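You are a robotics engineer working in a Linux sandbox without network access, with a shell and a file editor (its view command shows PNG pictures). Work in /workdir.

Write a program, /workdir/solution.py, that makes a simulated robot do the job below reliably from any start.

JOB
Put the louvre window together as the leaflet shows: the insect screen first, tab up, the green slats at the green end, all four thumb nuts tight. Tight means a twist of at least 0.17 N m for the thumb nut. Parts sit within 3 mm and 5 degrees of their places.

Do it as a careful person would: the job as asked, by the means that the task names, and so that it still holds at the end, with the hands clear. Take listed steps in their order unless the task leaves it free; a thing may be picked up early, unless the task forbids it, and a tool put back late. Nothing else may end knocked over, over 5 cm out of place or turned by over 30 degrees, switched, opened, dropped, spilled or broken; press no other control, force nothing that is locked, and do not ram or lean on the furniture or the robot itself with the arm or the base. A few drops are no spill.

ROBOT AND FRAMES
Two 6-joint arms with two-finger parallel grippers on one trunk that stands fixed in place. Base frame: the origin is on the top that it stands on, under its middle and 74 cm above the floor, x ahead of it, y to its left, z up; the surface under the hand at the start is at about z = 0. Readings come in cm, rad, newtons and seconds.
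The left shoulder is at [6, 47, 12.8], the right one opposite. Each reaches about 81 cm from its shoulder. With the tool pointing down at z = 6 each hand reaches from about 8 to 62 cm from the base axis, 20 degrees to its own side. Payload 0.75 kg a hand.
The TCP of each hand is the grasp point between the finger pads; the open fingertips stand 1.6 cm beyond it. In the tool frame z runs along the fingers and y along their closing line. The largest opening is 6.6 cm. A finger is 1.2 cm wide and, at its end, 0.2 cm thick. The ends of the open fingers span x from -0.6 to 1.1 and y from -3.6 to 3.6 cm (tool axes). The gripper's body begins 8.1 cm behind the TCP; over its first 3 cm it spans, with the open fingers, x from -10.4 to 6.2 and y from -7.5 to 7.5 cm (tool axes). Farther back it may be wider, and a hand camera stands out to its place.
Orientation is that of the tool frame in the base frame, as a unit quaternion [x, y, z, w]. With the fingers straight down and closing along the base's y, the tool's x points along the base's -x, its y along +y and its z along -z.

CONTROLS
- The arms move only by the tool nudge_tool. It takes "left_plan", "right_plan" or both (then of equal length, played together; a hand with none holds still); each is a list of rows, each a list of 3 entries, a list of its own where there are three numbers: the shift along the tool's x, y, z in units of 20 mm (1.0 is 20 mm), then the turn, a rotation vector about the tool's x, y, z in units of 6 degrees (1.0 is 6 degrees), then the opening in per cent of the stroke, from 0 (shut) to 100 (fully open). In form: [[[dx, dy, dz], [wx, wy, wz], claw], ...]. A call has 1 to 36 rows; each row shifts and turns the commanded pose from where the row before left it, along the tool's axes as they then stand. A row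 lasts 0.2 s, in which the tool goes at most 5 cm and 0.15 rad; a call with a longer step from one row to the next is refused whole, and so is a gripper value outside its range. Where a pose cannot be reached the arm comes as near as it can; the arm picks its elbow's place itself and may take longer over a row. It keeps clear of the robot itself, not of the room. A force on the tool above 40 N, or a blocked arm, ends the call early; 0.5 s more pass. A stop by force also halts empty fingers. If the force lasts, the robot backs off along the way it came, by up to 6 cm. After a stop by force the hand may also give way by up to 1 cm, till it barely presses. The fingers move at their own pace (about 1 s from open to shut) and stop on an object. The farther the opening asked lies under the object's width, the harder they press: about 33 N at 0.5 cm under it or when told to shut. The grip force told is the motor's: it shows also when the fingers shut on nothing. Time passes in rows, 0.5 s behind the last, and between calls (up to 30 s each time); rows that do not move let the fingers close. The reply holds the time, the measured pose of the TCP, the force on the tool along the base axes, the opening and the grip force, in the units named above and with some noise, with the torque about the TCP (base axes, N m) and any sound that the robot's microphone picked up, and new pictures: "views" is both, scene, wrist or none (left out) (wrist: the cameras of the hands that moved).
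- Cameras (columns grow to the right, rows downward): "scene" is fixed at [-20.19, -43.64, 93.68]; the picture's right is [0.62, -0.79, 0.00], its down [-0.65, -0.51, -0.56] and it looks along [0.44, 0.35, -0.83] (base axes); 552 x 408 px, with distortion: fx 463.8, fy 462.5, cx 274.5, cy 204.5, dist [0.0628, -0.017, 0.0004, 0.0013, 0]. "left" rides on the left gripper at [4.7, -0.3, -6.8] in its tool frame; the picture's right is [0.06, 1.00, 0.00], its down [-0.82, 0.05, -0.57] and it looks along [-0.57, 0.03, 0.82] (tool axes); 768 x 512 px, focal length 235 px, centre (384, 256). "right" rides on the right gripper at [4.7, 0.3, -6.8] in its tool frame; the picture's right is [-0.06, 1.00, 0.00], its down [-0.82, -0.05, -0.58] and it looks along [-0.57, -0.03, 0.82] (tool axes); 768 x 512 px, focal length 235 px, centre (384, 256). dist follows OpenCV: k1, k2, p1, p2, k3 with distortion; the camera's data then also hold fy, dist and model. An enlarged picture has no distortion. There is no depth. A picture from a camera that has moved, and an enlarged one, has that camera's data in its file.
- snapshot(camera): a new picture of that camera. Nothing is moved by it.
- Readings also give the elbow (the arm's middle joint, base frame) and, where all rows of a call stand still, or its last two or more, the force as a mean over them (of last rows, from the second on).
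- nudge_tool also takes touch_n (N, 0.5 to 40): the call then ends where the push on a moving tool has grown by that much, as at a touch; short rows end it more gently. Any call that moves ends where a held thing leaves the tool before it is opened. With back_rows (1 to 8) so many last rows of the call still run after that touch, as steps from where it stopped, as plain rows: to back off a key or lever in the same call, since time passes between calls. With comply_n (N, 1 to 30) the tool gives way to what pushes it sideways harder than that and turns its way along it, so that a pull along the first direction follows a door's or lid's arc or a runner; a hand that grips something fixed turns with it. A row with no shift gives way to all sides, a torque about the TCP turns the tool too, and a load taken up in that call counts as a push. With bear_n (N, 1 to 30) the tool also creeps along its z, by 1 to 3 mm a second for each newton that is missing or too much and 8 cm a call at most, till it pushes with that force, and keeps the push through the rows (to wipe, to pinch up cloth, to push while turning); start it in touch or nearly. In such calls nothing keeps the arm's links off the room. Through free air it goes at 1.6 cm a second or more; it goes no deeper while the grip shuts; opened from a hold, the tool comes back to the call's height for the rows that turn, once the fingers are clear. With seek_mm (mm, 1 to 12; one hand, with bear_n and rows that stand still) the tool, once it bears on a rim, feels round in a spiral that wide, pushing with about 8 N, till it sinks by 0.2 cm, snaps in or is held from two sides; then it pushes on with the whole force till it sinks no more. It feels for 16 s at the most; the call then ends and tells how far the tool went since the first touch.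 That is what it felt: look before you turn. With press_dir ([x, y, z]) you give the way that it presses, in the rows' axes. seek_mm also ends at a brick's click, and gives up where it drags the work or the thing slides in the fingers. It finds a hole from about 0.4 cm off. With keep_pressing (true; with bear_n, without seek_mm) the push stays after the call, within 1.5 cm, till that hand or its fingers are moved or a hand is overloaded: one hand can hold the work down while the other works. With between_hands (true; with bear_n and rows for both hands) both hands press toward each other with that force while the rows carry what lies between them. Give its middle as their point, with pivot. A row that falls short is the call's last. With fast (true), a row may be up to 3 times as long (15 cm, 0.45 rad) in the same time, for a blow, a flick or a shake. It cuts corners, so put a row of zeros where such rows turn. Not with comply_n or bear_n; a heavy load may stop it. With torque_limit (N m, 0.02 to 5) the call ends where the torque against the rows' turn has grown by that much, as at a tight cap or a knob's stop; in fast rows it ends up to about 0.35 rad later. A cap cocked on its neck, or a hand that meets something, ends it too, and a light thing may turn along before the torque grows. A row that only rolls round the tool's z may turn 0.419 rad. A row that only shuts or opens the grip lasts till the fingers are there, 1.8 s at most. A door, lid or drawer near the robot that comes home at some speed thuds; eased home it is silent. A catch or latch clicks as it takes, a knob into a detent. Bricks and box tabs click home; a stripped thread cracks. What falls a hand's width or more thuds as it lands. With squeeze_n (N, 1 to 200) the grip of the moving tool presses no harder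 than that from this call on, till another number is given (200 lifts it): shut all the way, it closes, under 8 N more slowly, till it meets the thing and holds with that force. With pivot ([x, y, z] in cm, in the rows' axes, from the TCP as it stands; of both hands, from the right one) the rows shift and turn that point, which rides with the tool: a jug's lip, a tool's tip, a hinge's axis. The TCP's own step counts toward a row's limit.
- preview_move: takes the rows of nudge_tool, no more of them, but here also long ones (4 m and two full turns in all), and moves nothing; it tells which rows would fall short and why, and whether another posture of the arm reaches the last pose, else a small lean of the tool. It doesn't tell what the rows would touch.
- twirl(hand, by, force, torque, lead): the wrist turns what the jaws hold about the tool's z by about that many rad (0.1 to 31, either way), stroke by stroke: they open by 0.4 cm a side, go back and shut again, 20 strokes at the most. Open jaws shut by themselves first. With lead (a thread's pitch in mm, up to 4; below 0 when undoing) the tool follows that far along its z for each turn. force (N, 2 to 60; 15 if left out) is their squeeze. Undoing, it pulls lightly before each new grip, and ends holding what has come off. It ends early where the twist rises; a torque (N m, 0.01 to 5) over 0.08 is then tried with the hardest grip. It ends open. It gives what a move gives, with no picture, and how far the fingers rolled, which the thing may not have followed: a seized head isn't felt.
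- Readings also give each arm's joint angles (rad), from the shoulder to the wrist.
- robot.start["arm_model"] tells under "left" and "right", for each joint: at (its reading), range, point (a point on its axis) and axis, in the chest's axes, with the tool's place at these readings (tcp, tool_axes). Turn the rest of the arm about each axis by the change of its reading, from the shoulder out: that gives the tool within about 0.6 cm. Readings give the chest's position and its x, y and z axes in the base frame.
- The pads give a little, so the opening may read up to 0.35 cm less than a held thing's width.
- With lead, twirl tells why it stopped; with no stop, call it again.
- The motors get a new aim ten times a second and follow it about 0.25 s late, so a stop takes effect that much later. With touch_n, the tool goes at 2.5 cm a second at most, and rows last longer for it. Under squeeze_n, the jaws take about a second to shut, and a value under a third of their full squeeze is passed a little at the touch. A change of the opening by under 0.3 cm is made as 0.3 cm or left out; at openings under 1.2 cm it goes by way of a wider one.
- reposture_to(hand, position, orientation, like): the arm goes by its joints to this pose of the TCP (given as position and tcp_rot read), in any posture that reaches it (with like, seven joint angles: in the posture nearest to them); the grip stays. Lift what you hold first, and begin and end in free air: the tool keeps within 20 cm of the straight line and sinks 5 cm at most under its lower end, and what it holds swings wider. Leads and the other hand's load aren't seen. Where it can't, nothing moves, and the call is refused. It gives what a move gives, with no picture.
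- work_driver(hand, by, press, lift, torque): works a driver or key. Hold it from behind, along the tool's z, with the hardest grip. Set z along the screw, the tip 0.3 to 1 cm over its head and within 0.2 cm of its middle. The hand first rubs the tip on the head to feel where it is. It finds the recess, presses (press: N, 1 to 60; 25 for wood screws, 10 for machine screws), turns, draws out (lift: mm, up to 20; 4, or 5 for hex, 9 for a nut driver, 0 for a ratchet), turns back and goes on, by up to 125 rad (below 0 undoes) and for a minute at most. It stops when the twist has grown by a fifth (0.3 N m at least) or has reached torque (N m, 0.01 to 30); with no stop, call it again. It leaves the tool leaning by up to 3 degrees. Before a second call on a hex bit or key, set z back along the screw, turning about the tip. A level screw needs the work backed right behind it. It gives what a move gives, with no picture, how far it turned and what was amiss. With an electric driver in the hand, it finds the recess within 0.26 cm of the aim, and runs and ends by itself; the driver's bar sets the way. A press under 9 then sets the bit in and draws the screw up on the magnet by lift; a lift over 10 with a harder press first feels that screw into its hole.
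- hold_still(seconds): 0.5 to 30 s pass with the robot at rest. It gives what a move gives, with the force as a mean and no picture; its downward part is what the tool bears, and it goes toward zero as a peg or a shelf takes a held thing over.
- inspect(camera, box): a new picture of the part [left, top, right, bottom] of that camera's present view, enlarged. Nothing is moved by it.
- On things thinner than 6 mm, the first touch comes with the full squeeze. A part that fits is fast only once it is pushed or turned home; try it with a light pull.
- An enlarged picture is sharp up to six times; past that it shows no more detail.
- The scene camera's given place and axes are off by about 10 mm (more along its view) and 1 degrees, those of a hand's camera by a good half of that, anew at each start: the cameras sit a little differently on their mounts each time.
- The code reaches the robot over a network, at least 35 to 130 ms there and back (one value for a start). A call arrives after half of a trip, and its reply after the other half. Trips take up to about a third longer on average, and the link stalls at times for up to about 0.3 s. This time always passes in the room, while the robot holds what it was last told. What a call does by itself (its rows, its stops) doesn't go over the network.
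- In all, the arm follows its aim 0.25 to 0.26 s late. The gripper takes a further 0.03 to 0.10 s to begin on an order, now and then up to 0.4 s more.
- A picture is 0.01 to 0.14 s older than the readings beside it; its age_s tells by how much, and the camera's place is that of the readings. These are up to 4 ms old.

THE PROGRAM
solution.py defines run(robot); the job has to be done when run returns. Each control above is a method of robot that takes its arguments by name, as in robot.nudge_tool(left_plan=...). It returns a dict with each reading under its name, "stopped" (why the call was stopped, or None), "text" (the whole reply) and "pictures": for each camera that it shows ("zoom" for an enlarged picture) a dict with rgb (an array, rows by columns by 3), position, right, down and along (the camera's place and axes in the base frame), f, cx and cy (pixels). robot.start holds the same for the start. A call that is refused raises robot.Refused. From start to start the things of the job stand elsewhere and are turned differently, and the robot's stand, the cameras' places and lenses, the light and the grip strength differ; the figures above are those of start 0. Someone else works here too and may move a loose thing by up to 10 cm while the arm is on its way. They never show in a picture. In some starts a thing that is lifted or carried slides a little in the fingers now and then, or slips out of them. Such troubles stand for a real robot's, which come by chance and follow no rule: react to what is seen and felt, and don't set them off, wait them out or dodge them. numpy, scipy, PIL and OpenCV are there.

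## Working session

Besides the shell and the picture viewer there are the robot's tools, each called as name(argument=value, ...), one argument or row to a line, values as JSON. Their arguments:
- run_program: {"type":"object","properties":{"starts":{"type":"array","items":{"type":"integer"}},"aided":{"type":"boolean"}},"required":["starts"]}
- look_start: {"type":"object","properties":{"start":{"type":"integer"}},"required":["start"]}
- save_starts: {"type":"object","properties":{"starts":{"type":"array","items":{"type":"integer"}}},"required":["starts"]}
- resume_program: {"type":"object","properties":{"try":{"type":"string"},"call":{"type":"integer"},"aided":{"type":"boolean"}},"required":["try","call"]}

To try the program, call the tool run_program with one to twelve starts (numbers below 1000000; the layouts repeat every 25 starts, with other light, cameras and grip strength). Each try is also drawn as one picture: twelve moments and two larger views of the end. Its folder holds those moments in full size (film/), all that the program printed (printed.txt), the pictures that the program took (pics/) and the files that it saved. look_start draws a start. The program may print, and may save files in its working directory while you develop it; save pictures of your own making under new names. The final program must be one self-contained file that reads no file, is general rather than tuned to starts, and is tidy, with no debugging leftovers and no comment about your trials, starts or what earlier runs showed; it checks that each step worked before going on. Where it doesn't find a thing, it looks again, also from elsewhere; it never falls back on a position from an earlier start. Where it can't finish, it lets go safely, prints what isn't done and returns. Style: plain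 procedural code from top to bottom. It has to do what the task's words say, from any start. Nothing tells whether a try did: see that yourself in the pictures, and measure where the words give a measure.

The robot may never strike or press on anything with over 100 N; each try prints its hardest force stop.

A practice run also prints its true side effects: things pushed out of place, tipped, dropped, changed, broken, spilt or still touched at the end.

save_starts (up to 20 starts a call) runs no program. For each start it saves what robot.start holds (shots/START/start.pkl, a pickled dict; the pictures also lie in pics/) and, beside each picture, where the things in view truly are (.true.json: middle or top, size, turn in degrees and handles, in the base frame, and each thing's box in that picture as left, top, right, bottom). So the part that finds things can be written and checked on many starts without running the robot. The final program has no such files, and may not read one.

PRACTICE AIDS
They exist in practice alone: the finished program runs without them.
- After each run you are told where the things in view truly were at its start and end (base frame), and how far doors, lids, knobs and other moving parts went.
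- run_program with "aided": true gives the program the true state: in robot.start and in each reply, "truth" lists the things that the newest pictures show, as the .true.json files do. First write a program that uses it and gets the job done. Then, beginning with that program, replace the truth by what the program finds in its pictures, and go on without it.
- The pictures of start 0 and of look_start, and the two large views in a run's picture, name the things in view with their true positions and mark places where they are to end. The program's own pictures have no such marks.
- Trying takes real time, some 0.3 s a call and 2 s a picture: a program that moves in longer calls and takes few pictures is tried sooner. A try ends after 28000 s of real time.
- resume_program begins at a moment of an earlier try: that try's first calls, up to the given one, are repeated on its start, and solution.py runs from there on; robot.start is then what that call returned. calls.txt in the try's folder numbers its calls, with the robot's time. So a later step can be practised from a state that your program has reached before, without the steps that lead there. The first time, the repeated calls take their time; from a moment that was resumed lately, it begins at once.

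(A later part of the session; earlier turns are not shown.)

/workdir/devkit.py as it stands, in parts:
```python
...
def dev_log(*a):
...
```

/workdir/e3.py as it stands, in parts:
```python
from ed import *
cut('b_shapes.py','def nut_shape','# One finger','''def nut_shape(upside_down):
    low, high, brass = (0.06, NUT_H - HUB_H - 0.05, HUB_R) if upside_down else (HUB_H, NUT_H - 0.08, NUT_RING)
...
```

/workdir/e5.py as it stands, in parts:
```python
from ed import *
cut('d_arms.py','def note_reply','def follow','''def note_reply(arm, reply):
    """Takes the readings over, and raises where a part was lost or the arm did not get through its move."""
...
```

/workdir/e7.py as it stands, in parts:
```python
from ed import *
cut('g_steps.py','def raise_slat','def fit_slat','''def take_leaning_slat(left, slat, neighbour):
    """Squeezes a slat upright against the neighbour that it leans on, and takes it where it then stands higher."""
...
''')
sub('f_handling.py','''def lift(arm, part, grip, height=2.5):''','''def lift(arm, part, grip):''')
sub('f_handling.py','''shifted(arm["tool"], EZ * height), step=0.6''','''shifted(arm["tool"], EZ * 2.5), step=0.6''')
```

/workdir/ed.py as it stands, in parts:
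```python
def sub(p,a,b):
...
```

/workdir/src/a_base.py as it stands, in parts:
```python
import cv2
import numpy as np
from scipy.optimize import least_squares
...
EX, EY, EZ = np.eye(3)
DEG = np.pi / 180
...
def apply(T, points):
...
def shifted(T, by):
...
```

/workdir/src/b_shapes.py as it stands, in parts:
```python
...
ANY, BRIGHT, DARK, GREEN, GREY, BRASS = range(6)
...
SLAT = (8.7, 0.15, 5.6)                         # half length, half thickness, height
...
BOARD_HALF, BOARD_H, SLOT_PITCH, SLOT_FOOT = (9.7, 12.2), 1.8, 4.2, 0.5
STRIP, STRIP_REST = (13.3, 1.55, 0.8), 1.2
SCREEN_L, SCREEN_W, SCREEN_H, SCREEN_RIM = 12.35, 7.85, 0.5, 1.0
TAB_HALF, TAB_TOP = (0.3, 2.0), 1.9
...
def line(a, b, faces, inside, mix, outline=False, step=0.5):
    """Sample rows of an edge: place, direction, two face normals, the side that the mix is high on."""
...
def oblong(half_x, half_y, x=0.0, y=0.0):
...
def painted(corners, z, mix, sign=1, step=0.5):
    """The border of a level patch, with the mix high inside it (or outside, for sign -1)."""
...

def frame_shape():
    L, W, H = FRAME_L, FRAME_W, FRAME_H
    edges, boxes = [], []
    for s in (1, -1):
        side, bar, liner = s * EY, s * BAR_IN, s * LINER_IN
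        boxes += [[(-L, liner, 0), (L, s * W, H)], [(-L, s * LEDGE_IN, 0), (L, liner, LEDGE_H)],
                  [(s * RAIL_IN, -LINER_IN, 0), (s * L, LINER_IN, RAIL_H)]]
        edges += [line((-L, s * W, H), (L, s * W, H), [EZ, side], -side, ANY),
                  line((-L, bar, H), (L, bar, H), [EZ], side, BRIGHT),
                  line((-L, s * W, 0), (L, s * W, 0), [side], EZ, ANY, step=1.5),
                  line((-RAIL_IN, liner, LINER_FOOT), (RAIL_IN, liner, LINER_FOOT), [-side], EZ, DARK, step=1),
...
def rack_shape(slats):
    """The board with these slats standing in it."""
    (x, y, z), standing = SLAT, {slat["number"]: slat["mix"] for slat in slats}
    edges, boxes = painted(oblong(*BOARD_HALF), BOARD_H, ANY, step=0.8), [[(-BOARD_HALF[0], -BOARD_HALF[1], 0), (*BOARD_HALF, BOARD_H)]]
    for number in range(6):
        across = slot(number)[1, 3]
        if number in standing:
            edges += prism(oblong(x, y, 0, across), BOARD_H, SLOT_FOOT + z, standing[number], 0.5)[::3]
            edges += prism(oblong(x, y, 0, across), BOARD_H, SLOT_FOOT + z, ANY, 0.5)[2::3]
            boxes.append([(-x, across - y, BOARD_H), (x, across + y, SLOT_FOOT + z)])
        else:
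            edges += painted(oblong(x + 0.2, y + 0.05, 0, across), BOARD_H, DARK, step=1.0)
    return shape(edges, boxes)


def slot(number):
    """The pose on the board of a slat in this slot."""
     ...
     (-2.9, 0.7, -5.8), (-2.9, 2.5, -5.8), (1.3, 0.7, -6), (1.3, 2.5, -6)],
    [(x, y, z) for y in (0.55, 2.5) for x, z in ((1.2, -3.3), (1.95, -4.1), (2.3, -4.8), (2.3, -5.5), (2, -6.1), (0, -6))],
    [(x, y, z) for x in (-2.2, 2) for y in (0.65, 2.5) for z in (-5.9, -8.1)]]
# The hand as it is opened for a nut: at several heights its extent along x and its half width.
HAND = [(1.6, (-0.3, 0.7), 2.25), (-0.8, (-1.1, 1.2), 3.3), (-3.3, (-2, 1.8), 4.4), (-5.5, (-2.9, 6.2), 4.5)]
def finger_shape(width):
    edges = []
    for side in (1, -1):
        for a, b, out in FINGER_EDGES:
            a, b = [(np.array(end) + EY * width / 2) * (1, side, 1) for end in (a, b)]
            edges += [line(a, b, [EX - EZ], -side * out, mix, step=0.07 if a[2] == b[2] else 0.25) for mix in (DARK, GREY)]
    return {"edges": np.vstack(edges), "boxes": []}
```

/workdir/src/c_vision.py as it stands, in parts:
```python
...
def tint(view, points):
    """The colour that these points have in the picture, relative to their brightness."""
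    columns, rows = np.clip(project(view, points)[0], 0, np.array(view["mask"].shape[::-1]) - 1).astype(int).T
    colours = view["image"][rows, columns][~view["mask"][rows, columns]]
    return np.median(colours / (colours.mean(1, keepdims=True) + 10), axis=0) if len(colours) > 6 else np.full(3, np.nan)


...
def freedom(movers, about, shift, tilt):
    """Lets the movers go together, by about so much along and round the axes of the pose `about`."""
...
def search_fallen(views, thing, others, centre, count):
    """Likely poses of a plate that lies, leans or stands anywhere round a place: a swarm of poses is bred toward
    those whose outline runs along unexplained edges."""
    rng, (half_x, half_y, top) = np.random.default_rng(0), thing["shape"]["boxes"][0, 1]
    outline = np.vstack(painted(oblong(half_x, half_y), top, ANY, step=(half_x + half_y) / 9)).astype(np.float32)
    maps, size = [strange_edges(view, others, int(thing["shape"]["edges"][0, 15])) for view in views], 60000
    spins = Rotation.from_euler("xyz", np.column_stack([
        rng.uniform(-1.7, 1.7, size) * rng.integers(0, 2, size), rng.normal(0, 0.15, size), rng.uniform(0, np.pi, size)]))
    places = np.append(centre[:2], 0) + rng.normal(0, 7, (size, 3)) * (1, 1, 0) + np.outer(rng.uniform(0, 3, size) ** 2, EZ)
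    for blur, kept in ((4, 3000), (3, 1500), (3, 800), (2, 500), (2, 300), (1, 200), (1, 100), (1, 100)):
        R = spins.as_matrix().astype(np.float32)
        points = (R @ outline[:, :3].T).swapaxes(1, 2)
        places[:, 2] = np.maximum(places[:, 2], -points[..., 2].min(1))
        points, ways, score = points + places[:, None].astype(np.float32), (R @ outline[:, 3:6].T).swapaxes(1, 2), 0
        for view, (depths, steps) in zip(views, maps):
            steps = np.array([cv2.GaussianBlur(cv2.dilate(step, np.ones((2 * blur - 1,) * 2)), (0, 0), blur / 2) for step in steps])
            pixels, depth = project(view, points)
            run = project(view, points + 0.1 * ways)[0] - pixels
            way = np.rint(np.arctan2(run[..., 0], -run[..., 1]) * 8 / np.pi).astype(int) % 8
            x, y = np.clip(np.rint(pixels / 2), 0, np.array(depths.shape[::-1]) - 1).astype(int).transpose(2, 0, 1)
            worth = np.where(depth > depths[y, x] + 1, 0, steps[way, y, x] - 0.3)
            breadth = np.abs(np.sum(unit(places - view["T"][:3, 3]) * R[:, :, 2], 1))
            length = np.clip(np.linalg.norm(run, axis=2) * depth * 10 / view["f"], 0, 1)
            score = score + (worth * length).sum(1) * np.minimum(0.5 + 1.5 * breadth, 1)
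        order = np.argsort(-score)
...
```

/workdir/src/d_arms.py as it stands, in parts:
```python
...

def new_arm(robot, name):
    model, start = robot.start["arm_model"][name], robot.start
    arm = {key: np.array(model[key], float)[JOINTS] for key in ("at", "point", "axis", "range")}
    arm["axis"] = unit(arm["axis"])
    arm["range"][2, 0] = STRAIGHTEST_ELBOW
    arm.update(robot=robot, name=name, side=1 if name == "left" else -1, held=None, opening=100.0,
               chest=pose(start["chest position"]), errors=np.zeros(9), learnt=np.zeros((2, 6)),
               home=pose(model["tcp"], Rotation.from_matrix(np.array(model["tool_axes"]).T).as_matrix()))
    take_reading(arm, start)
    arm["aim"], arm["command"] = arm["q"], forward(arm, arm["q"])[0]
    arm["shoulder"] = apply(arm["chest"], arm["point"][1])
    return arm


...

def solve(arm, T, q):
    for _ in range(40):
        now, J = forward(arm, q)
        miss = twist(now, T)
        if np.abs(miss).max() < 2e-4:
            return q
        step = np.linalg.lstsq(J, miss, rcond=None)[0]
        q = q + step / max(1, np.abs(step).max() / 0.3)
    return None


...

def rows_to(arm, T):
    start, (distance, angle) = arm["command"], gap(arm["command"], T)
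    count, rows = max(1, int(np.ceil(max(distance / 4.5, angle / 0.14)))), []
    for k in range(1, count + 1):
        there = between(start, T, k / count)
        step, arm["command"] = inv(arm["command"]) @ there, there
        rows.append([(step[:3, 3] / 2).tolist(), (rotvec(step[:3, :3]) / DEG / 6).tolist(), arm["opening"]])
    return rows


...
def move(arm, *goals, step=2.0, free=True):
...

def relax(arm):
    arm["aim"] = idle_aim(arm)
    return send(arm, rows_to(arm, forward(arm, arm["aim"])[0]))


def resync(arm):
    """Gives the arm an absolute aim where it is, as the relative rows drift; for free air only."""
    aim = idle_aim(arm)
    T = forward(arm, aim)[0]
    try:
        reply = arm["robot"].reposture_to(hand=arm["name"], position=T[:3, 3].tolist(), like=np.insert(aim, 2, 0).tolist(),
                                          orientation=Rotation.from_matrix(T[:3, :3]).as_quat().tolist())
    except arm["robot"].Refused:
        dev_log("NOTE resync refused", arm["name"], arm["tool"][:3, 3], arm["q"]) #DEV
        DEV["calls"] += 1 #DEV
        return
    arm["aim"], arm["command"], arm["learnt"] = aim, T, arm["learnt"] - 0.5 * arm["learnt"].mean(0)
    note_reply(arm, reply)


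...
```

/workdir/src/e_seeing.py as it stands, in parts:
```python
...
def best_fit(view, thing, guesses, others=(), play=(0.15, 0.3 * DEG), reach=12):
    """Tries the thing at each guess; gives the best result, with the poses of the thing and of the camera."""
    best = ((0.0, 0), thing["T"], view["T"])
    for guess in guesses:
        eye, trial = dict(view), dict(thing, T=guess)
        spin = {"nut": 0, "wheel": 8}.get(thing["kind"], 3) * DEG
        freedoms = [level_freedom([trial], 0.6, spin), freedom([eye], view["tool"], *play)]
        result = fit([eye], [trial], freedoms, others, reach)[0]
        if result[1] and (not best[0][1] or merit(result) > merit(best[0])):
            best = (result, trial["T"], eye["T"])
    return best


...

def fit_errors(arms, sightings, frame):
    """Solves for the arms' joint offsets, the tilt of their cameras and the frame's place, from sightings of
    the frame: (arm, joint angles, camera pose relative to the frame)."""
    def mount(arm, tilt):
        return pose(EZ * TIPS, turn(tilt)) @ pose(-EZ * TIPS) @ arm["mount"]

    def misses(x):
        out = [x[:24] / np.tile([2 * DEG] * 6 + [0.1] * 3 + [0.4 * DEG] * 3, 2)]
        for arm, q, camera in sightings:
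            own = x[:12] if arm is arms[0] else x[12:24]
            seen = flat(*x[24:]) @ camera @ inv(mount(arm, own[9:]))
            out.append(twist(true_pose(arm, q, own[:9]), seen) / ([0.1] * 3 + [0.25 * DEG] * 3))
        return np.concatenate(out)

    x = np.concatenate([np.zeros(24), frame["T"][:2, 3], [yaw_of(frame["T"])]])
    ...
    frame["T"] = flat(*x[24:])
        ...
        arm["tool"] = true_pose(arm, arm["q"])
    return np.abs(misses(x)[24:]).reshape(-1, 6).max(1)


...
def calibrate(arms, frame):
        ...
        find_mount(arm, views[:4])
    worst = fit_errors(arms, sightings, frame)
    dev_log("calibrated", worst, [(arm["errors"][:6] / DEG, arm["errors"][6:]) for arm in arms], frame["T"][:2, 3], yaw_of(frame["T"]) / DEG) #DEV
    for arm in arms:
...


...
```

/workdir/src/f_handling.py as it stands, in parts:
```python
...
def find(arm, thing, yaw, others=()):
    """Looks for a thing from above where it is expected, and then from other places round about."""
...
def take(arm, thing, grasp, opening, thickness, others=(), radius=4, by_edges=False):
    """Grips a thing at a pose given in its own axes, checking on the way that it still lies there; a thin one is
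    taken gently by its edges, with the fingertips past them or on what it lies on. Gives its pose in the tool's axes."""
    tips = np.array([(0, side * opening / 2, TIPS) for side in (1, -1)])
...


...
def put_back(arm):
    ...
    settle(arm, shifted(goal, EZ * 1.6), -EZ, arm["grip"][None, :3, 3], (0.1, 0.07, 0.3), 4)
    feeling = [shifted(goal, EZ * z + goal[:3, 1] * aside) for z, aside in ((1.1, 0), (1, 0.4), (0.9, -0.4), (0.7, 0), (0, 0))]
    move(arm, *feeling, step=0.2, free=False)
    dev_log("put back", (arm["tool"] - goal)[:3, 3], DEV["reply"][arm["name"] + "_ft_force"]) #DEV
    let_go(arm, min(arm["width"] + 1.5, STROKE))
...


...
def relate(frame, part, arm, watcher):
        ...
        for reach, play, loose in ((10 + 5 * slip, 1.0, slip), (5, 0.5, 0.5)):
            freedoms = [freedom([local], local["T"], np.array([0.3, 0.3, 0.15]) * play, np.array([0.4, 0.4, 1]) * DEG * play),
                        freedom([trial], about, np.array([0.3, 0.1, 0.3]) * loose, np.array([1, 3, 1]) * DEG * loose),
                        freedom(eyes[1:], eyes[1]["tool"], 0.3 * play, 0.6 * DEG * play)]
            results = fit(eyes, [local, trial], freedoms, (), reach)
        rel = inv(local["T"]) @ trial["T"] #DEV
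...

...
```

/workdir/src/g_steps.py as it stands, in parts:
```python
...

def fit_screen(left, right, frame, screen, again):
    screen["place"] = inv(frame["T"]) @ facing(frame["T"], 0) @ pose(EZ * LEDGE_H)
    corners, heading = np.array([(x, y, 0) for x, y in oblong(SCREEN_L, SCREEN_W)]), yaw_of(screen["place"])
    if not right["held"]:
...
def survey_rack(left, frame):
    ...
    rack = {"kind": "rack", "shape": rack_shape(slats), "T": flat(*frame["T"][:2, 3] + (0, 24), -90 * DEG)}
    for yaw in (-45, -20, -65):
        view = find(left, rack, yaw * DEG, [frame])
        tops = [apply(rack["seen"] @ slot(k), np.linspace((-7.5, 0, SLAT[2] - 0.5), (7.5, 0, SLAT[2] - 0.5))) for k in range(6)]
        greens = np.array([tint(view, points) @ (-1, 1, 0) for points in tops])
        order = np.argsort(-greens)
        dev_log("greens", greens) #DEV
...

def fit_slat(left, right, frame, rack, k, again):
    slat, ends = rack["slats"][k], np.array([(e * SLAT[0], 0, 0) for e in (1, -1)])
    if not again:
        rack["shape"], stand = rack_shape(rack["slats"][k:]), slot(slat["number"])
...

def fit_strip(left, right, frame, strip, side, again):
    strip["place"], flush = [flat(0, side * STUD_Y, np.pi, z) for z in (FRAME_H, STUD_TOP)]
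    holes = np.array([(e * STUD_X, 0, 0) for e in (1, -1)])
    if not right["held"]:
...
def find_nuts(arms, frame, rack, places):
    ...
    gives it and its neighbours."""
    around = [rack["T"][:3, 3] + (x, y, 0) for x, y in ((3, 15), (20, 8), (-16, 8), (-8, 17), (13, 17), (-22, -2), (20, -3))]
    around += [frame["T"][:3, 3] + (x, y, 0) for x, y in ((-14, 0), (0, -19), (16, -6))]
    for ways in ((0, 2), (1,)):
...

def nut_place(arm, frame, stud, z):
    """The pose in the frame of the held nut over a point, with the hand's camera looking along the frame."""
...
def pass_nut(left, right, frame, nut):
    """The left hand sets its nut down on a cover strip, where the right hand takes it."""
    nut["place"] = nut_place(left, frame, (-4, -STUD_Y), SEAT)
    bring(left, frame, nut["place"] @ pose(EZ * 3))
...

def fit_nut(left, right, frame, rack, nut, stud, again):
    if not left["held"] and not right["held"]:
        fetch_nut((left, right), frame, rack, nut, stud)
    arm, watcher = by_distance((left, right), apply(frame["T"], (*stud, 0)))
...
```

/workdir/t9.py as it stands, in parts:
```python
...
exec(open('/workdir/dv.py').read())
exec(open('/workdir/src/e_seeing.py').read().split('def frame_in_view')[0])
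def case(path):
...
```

```bash
cd /workdir && python3 - <<'E'
from ed import *
sub('a_base.py','import cv2\n','''"""Puts the louvre window together: the insect screen, six slats, two cover strips and four thumb nuts.

Every part is found by fitting the edges of its shape to the pictures of the hand cameras. While one hand fits a
part, the other one watches from the side. Poses are 4 x 4 matrices, in the base frame unless said otherwise.
"""

import cv2
''')
sub('b_shapes.py','SCREEN_L, SCREEN_W, SCREEN_H, SCREEN_RIM = 12.35, 7.85, 0.5, 1.0','SCREEN_L, SCREEN_W, SCREEN_H = 12.35, 7.85, 0.5')
sub('b_shapes.py','''    edges, boxes = painted(oblong(*BOARD_HALF), BOARD_H, ANY, step=0.8), [[(-BOARD_HALF[0], -BOARD_HALF[1], 0), (*BOARD_HALF, BOARD_H)]]
''','''    edges = painted(oblong(*BOARD_HALF), BOARD_H, ANY, step=0.8)
    boxes = [[(-BOARD_HALF[0], -BOARD_HALF[1], 0), (*BOARD_HALF, BOARD_H)]]
''')
sub('b_shapes.py','''    [(x, y, z) for y in (0.55, 2.5) for x, z in ((1.2, -3.3), (1.95, -4.1), (2.3, -4.8), (2.3, -5.5), (2, -6.1), (0, -6))],
''','''    [(x, y, z) for y in (0.55, 2.5)
     for x, z in ((1.2, -3.3), (1.95, -4.1), (2.3, -4.8), (2.3, -5.5), (2, -6.1), (0, -6))],
''')
sub('b_shapes.py','''            edges += [line(a, b, [EX - EZ], -side * out, mix, step=0.07 if a[2] == b[2] else 0.25) for mix in (DARK, GREY)]
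''','''            step = 0.07 if a[2] == b[2] else 0.25
            edges += [line(a, b, [EX - EZ], -side * out, mix, step=step) for mix in (DARK, GREY)]
''')
sub('b_shapes.py','''def frame_shape():
''','''def frame_shape():
    """The empty frame: two side bars with their grooved liners and studs, the ledges, and the two end rails."""
''')
sub('c_vision.py','''    return np.median(colours / (colours.mean(1, keepdims=True) + 10), axis=0) if len(colours) > 6 else np.full(3, np.nan)
''','''    if len(colours) < 7:
        return np.full(3, np.nan)
    return np.median(colours / (colours.mean(1, keepdims=True) + 10), axis=0)
''')
sub('c_vision.py','''    spins = Rotation.from_euler("xyz", np.column_stack([
        rng.uniform(-1.7, 1.7, size) * rng.integers(0, 2, size), rng.normal(0, 0.15, size), rng.uniform(0, np.pi, size)]))
    places = np.append(centre[:2], 0) + rng.normal(0, 7, (size, 3)) * (1, 1, 0) + np.outer(rng.uniform(0, 3, size) ** 2, EZ)
''','''    leans = rng.uniform(-1.7, 1.7, size) * rng.integers(0, 2, size)
    spins = Rotation.from_euler("xyz", np.column_stack([leans, rng.normal(0, 0.15, size), rng.uniform(0, np.pi, size)]))
    places = (centre + rng.normal(0, 7, (size, 3))) * (1, 1, 0) + np.outer(rng.uniform(0, 3, size) ** 2, EZ)
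''')
sub('c_vision.py','''            steps = np.array([cv2.GaussianBlur(cv2.dilate(step, np.ones((2 * blur - 1,) * 2)), (0, 0), blur / 2) for step in steps])
''','''            spread = np.ones((2 * blur - 1, 2 * blur - 1))
            steps = np.array([cv2.GaussianBlur(cv2.dilate(step, spread), (0, 0), blur / 2) for step in steps])
''')
sub('d_arms.py','''        reply = arm["robot"].reposture_to(hand=arm["name"], position=T[:3, 3].tolist(), like=np.insert(aim, 2, 0).tolist(),
                                          orientation=Rotation.from_matrix(T[:3, :3]).as_quat().tolist())
''','''        reply = arm["robot"].reposture_to(hand=arm["name"], position=T[:3, 3].tolist(),
                                          orientation=Rotation.from_matrix(T[:3, :3]).as_quat().tolist(),
                                          like=np.insert(aim, 2, 0).tolist())
''')
sub('d_arms.py','''def new_arm(robot, name):
''','''def new_arm(robot, name):
    """All that is kept of one arm: its model and its errors, its readings and its aim, and what it holds."""
''')
sub('d_arms.py','''def solve(arm, T, q):
''','''def solve(arm, T, q):
    """The joint angles near these that read as this pose, or None."""
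''')
sub('d_arms.py','''def rows_to(arm, T):
''','''def rows_to(arm, T):
    """The rows that take the commanded pose to T."""
''')
sub('d_arms.py','''def relax(arm):
''','''def relax(arm):
    """Takes the pull off all joints, so that the hand stays where it is and presses on nothing."""
''')
sub('e_seeing.py','''    worst = fit_errors(arms, sightings, frame)
    dev_log("calibrated", worst, ''','''    fit_errors(arms, sightings, frame)
    dev_log("calibrated", ''')
sub('e_seeing.py','''    return np.abs(misses(x)[24:]).reshape(-1, 6).max(1)
''','')
sub('f_handling.py','''    """Grips a thing at a pose given in its own axes, checking on the way that it still lies there; a thin one is
    taken gently by its edges, with the fingertips past them or on what it lies on. Gives its pose in the tool's axes."""''','''    """Grips a thing at a pose given in its own axes, checking on the way that it still lies there, and gives its
    pose in the tool's axes. By its edges it is taken gently, with the fingertips past them or on what it lies on."""''')
sub('f_handling.py','''    feeling = [shifted(goal, EZ * z + goal[:3, 1] * aside) for z, aside in ((1.1, 0), (1, 0.4), (0.9, -0.4), (0.7, 0), (0, 0))]
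    move(arm, *feeling, step=0.2, free=False)
''','''    feeling = ((1.1, 0), (1, 0.4), (0.9, -0.4), (0.7, 0), (0, 0))
    move(arm, *[shifted(goal, EZ * z + goal[:3, 1] * aside) for z, aside in feeling], step=0.2, free=False)
''')
sub('f_handling.py','''            freedoms = [freedom([local], local["T"], np.array([0.3, 0.3, 0.15]) * play, np.array([0.4, 0.4, 1]) * DEG * play),
                        freedom([trial], about, np.array([0.3, 0.1, 0.3]) * loose, np.array([1, 3, 1]) * DEG * loose),
                        freedom(eyes[1:], eyes[1]["tool"], 0.3 * play, 0.6 * DEG * play)]
''','''            freedoms = [
                freedom([local], local["T"], np.array([0.3, 0.3, 0.15]) * play, np.array([0.4, 0.4, 1]) * DEG * play),
                freedom([trial], about, np.array([0.3, 0.1, 0.3]) * loose, np.array([1, 3, 1]) * DEG * loose),
                freedom(eyes[1:], eyes[1]["tool"], 0.3 * play, 0.6 * DEG * play)]
''')
sub('g_steps.py','''    for yaw in (-45, -20, -65):
        view = find(left, rack, yaw * DEG, [frame])
        tops = [apply(rack["seen"] @ slot(k), np.linspace((-7.5, 0, SLAT[2] - 0.5), (7.5, 0, SLAT[2] - 0.5))) for k in range(6)]
        greens = np.array([tint(view, points) @ (-1, 1, 0) for points in tops])
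''','''    top = np.linspace((-7.5, 0, SLAT[2] - 0.5), (7.5, 0, SLAT[2] - 0.5))
    for yaw in (-45, -20, -65):
        view = find(left, rack, yaw * DEG, [frame])
        greens = np.array([tint(view, apply(rack["seen"] @ slot(k), top)) @ (-1, 1, 0) for k in range(6)])
''')
sub('g_steps.py','''    around = [rack["T"][:3, 3] + (x, y, 0) for x, y in ((3, 15), (20, 8), (-16, 8), (-8, 17), (13, 17), (-22, -2), (20, -3))]
''','''    by_board = ((3, 15), (20, 8), (-16, 8), (-8, 17), (13, 17), (-22, -2), (20, -3))
    around = [rack["T"][:3, 3] + (x, y, 0) for x, y in by_board]
''')
sub('g_steps.py','def nut_place(arm, frame, stud, z):','def nut_place(arm, stud, z):')
sub('g_steps.py','nut_place(left, frame, ','nut_place(left, ')
sub('g_steps.py','nut_place(arm, frame, ','nut_place(arm, ')
sub('g_steps.py','''def fit_screen(left, right, frame, screen, again):
''','''def fit_screen(left, right, frame, screen, again):
    """The right hand takes the screen by its tab and lowers it past the side bars and the rails onto the ledges."""
''')
sub('g_steps.py','''def fit_slat(left, right, frame, rack, k, again):
''','''def fit_slat(left, right, frame, rack, k, again):
    """The left hand takes the next slat from the board and slides it down the k-th pair of grooves."""
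''')
sub('g_steps.py','''def fit_strip(left, right, frame, strip, side, again):
''','''def fit_strip(left, right, frame, strip, side, again):
    """The right hand lays a cover strip over the two studs of one side bar."""
''')
sub('g_steps.py','''def fit_nut(left, right, frame, rack, nut, stud, again):
''','''def fit_nut(left, right, frame, rack, nut, stud, again):
    """The hand that is nearer to the stud screws a thumb nut onto it and checks its twist and its seat."""
''')
E
python3 build.py final && awk 'length>120 {print NR": "length": "$0}' solution.py; python3 t15.py; grep -n "fit_errors(" solution.py; ls start0/pics; ls v | head -30
```

```text
turn_frame unused {'left', 'again'}
fit_nut unused {'again'}
  nodoc run 38
897:def fit_errors(arms, sightings, frame):
947:            fit_errors(arms, sightings, frame)
951:    fit_errors(arms, sightings, frame)
000_left.json
000_left.png
000_right.json
000_right.png
000_scene.json
000_scene.png
a.png
b.png
m.png
s004.png
s005.png
s006.png
s007.png
s008.png
s009.png
s011.png
s012.png
s013.png
s014.png
s015.png
s018.png
s019.png
s020.png
s023.png
s024.png
s025.png
s028.png
s029.png
s030.png
s031.png
s033.png
s037.png
s038.png
s039.png
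s040.png
s042.png
```

```bash
cd /workdir && for f in runs/*/log.txt; do d=$(dirname $f); if grep -q "held thing left the tool" $f; then echo "$d: $(grep -h 'NOTE lost' $f | cut -c1-90 | tr '\n' ';') $(grep -c FAILED $f)"; fi; done | cut -c1-260; grep -h "NOTE slid" runs/05[6-9]*/log.txt runs/06*/log.txt | cut -c1-100 | tail -20
```

```text
runs/030_start0:  0
runs/033_start11:  1
runs/033_start14:  1
runs/034_start4:  111  230.9 NOTE lost slat [24.05 22.73 15.64] from [24.03 22.60 5.89]; 314  616.2 NOTE lost strip [31.86 -46.27 12.33] from [31.99 -46.28 2.89]; 0
runs/038_start7:  471  949.0 NOTE lost nut [24.19 0.73 18.66] from [34.44 3.67 7.92]; 0
runs/047_start8:  314  643.3 NOTE lost slat [13.53 22.23 4.42] from [16.43 22.18 2.43]; 0
runs/048_start29:  620 1238.3 NOTE lost nut [12.92 14.59 13.67] from [10.84 29.19 -0.01]; 0
runs/049_start10:   59  136.3 NOTE lost screen [36.10 -30.45 4.96] from [36.00 -30.49 -0.15]; 1
runs/054_start12:  136  283.2 NOTE lost slat [24.19 24.44 14.94] from [24.49 21.77 0.45]; 0
runs/056_start60:  152  320.4 NOTE lost slat [21.71 18.01 15.35] from [21.65 15.91 0.48]; 1
runs/059_start78:  284  574.3 NOTE lost strip [29.10 -51.65 5.43] from [31.17 -51.96 1.20]; 0
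runs/060_start81:  488  977.0 NOTE lost nut [17.26 9.20 12.73] from [24.49 40.50 -0.04]; 0
runs/061_start124:   58  135.9 NOTE lost screen [31.68 -32.29 5.04] from [31.64 -32.44 0.04]; 0
runs/062_start155:  148  314.4 NOTE lost slat [18.26 22.14 14.48] from [18.27 19.88 0.46]; 0
  63  145.2 NOTE slid screen [0.01 -0.05 -1.19] [-0.02 -0.31 -0.11]
 197  417.0 NOTE slid slat [-0.03 0.02 -1.02] [0.24 -0.34 0.09]
 134  291.2 NOTE slid slat [-0.04 0.04 -0.86] [0.10 -0.24 0.34]
  72  158.5 NOTE slid screen [-0.06 -0.19 0.66] [0.63 0.22 -0.09]
  74  161.8 NOTE slid screen [0.06 0.18 -0.66] [-0.61 -0.23 0.08]
 380  757.5 NOTE slid strip [0.14 -0.01 -0.59] [0.15 6.49 -0.10]
 338  685.8 NOTE slid slat [-0.64 -0.08 -0.97] [-0.79 0.20 0.49]
  86  191.2 NOTE slid screen [0.02 0.36 0.54] [1.27 -0.34 0.31]
  88  194.4 NOTE slid screen [-0.02 -0.37 -0.54] [-1.37 0.23 -0.31]
  64  148.6 NOTE slid screen [-0.00 -0.02 -0.70] [-0.44 -0.03 -0.56]
 277  583.9 NOTE slid slat [-0.03 -0.00 -0.62] [-0.23 0.43 -0.02]
```

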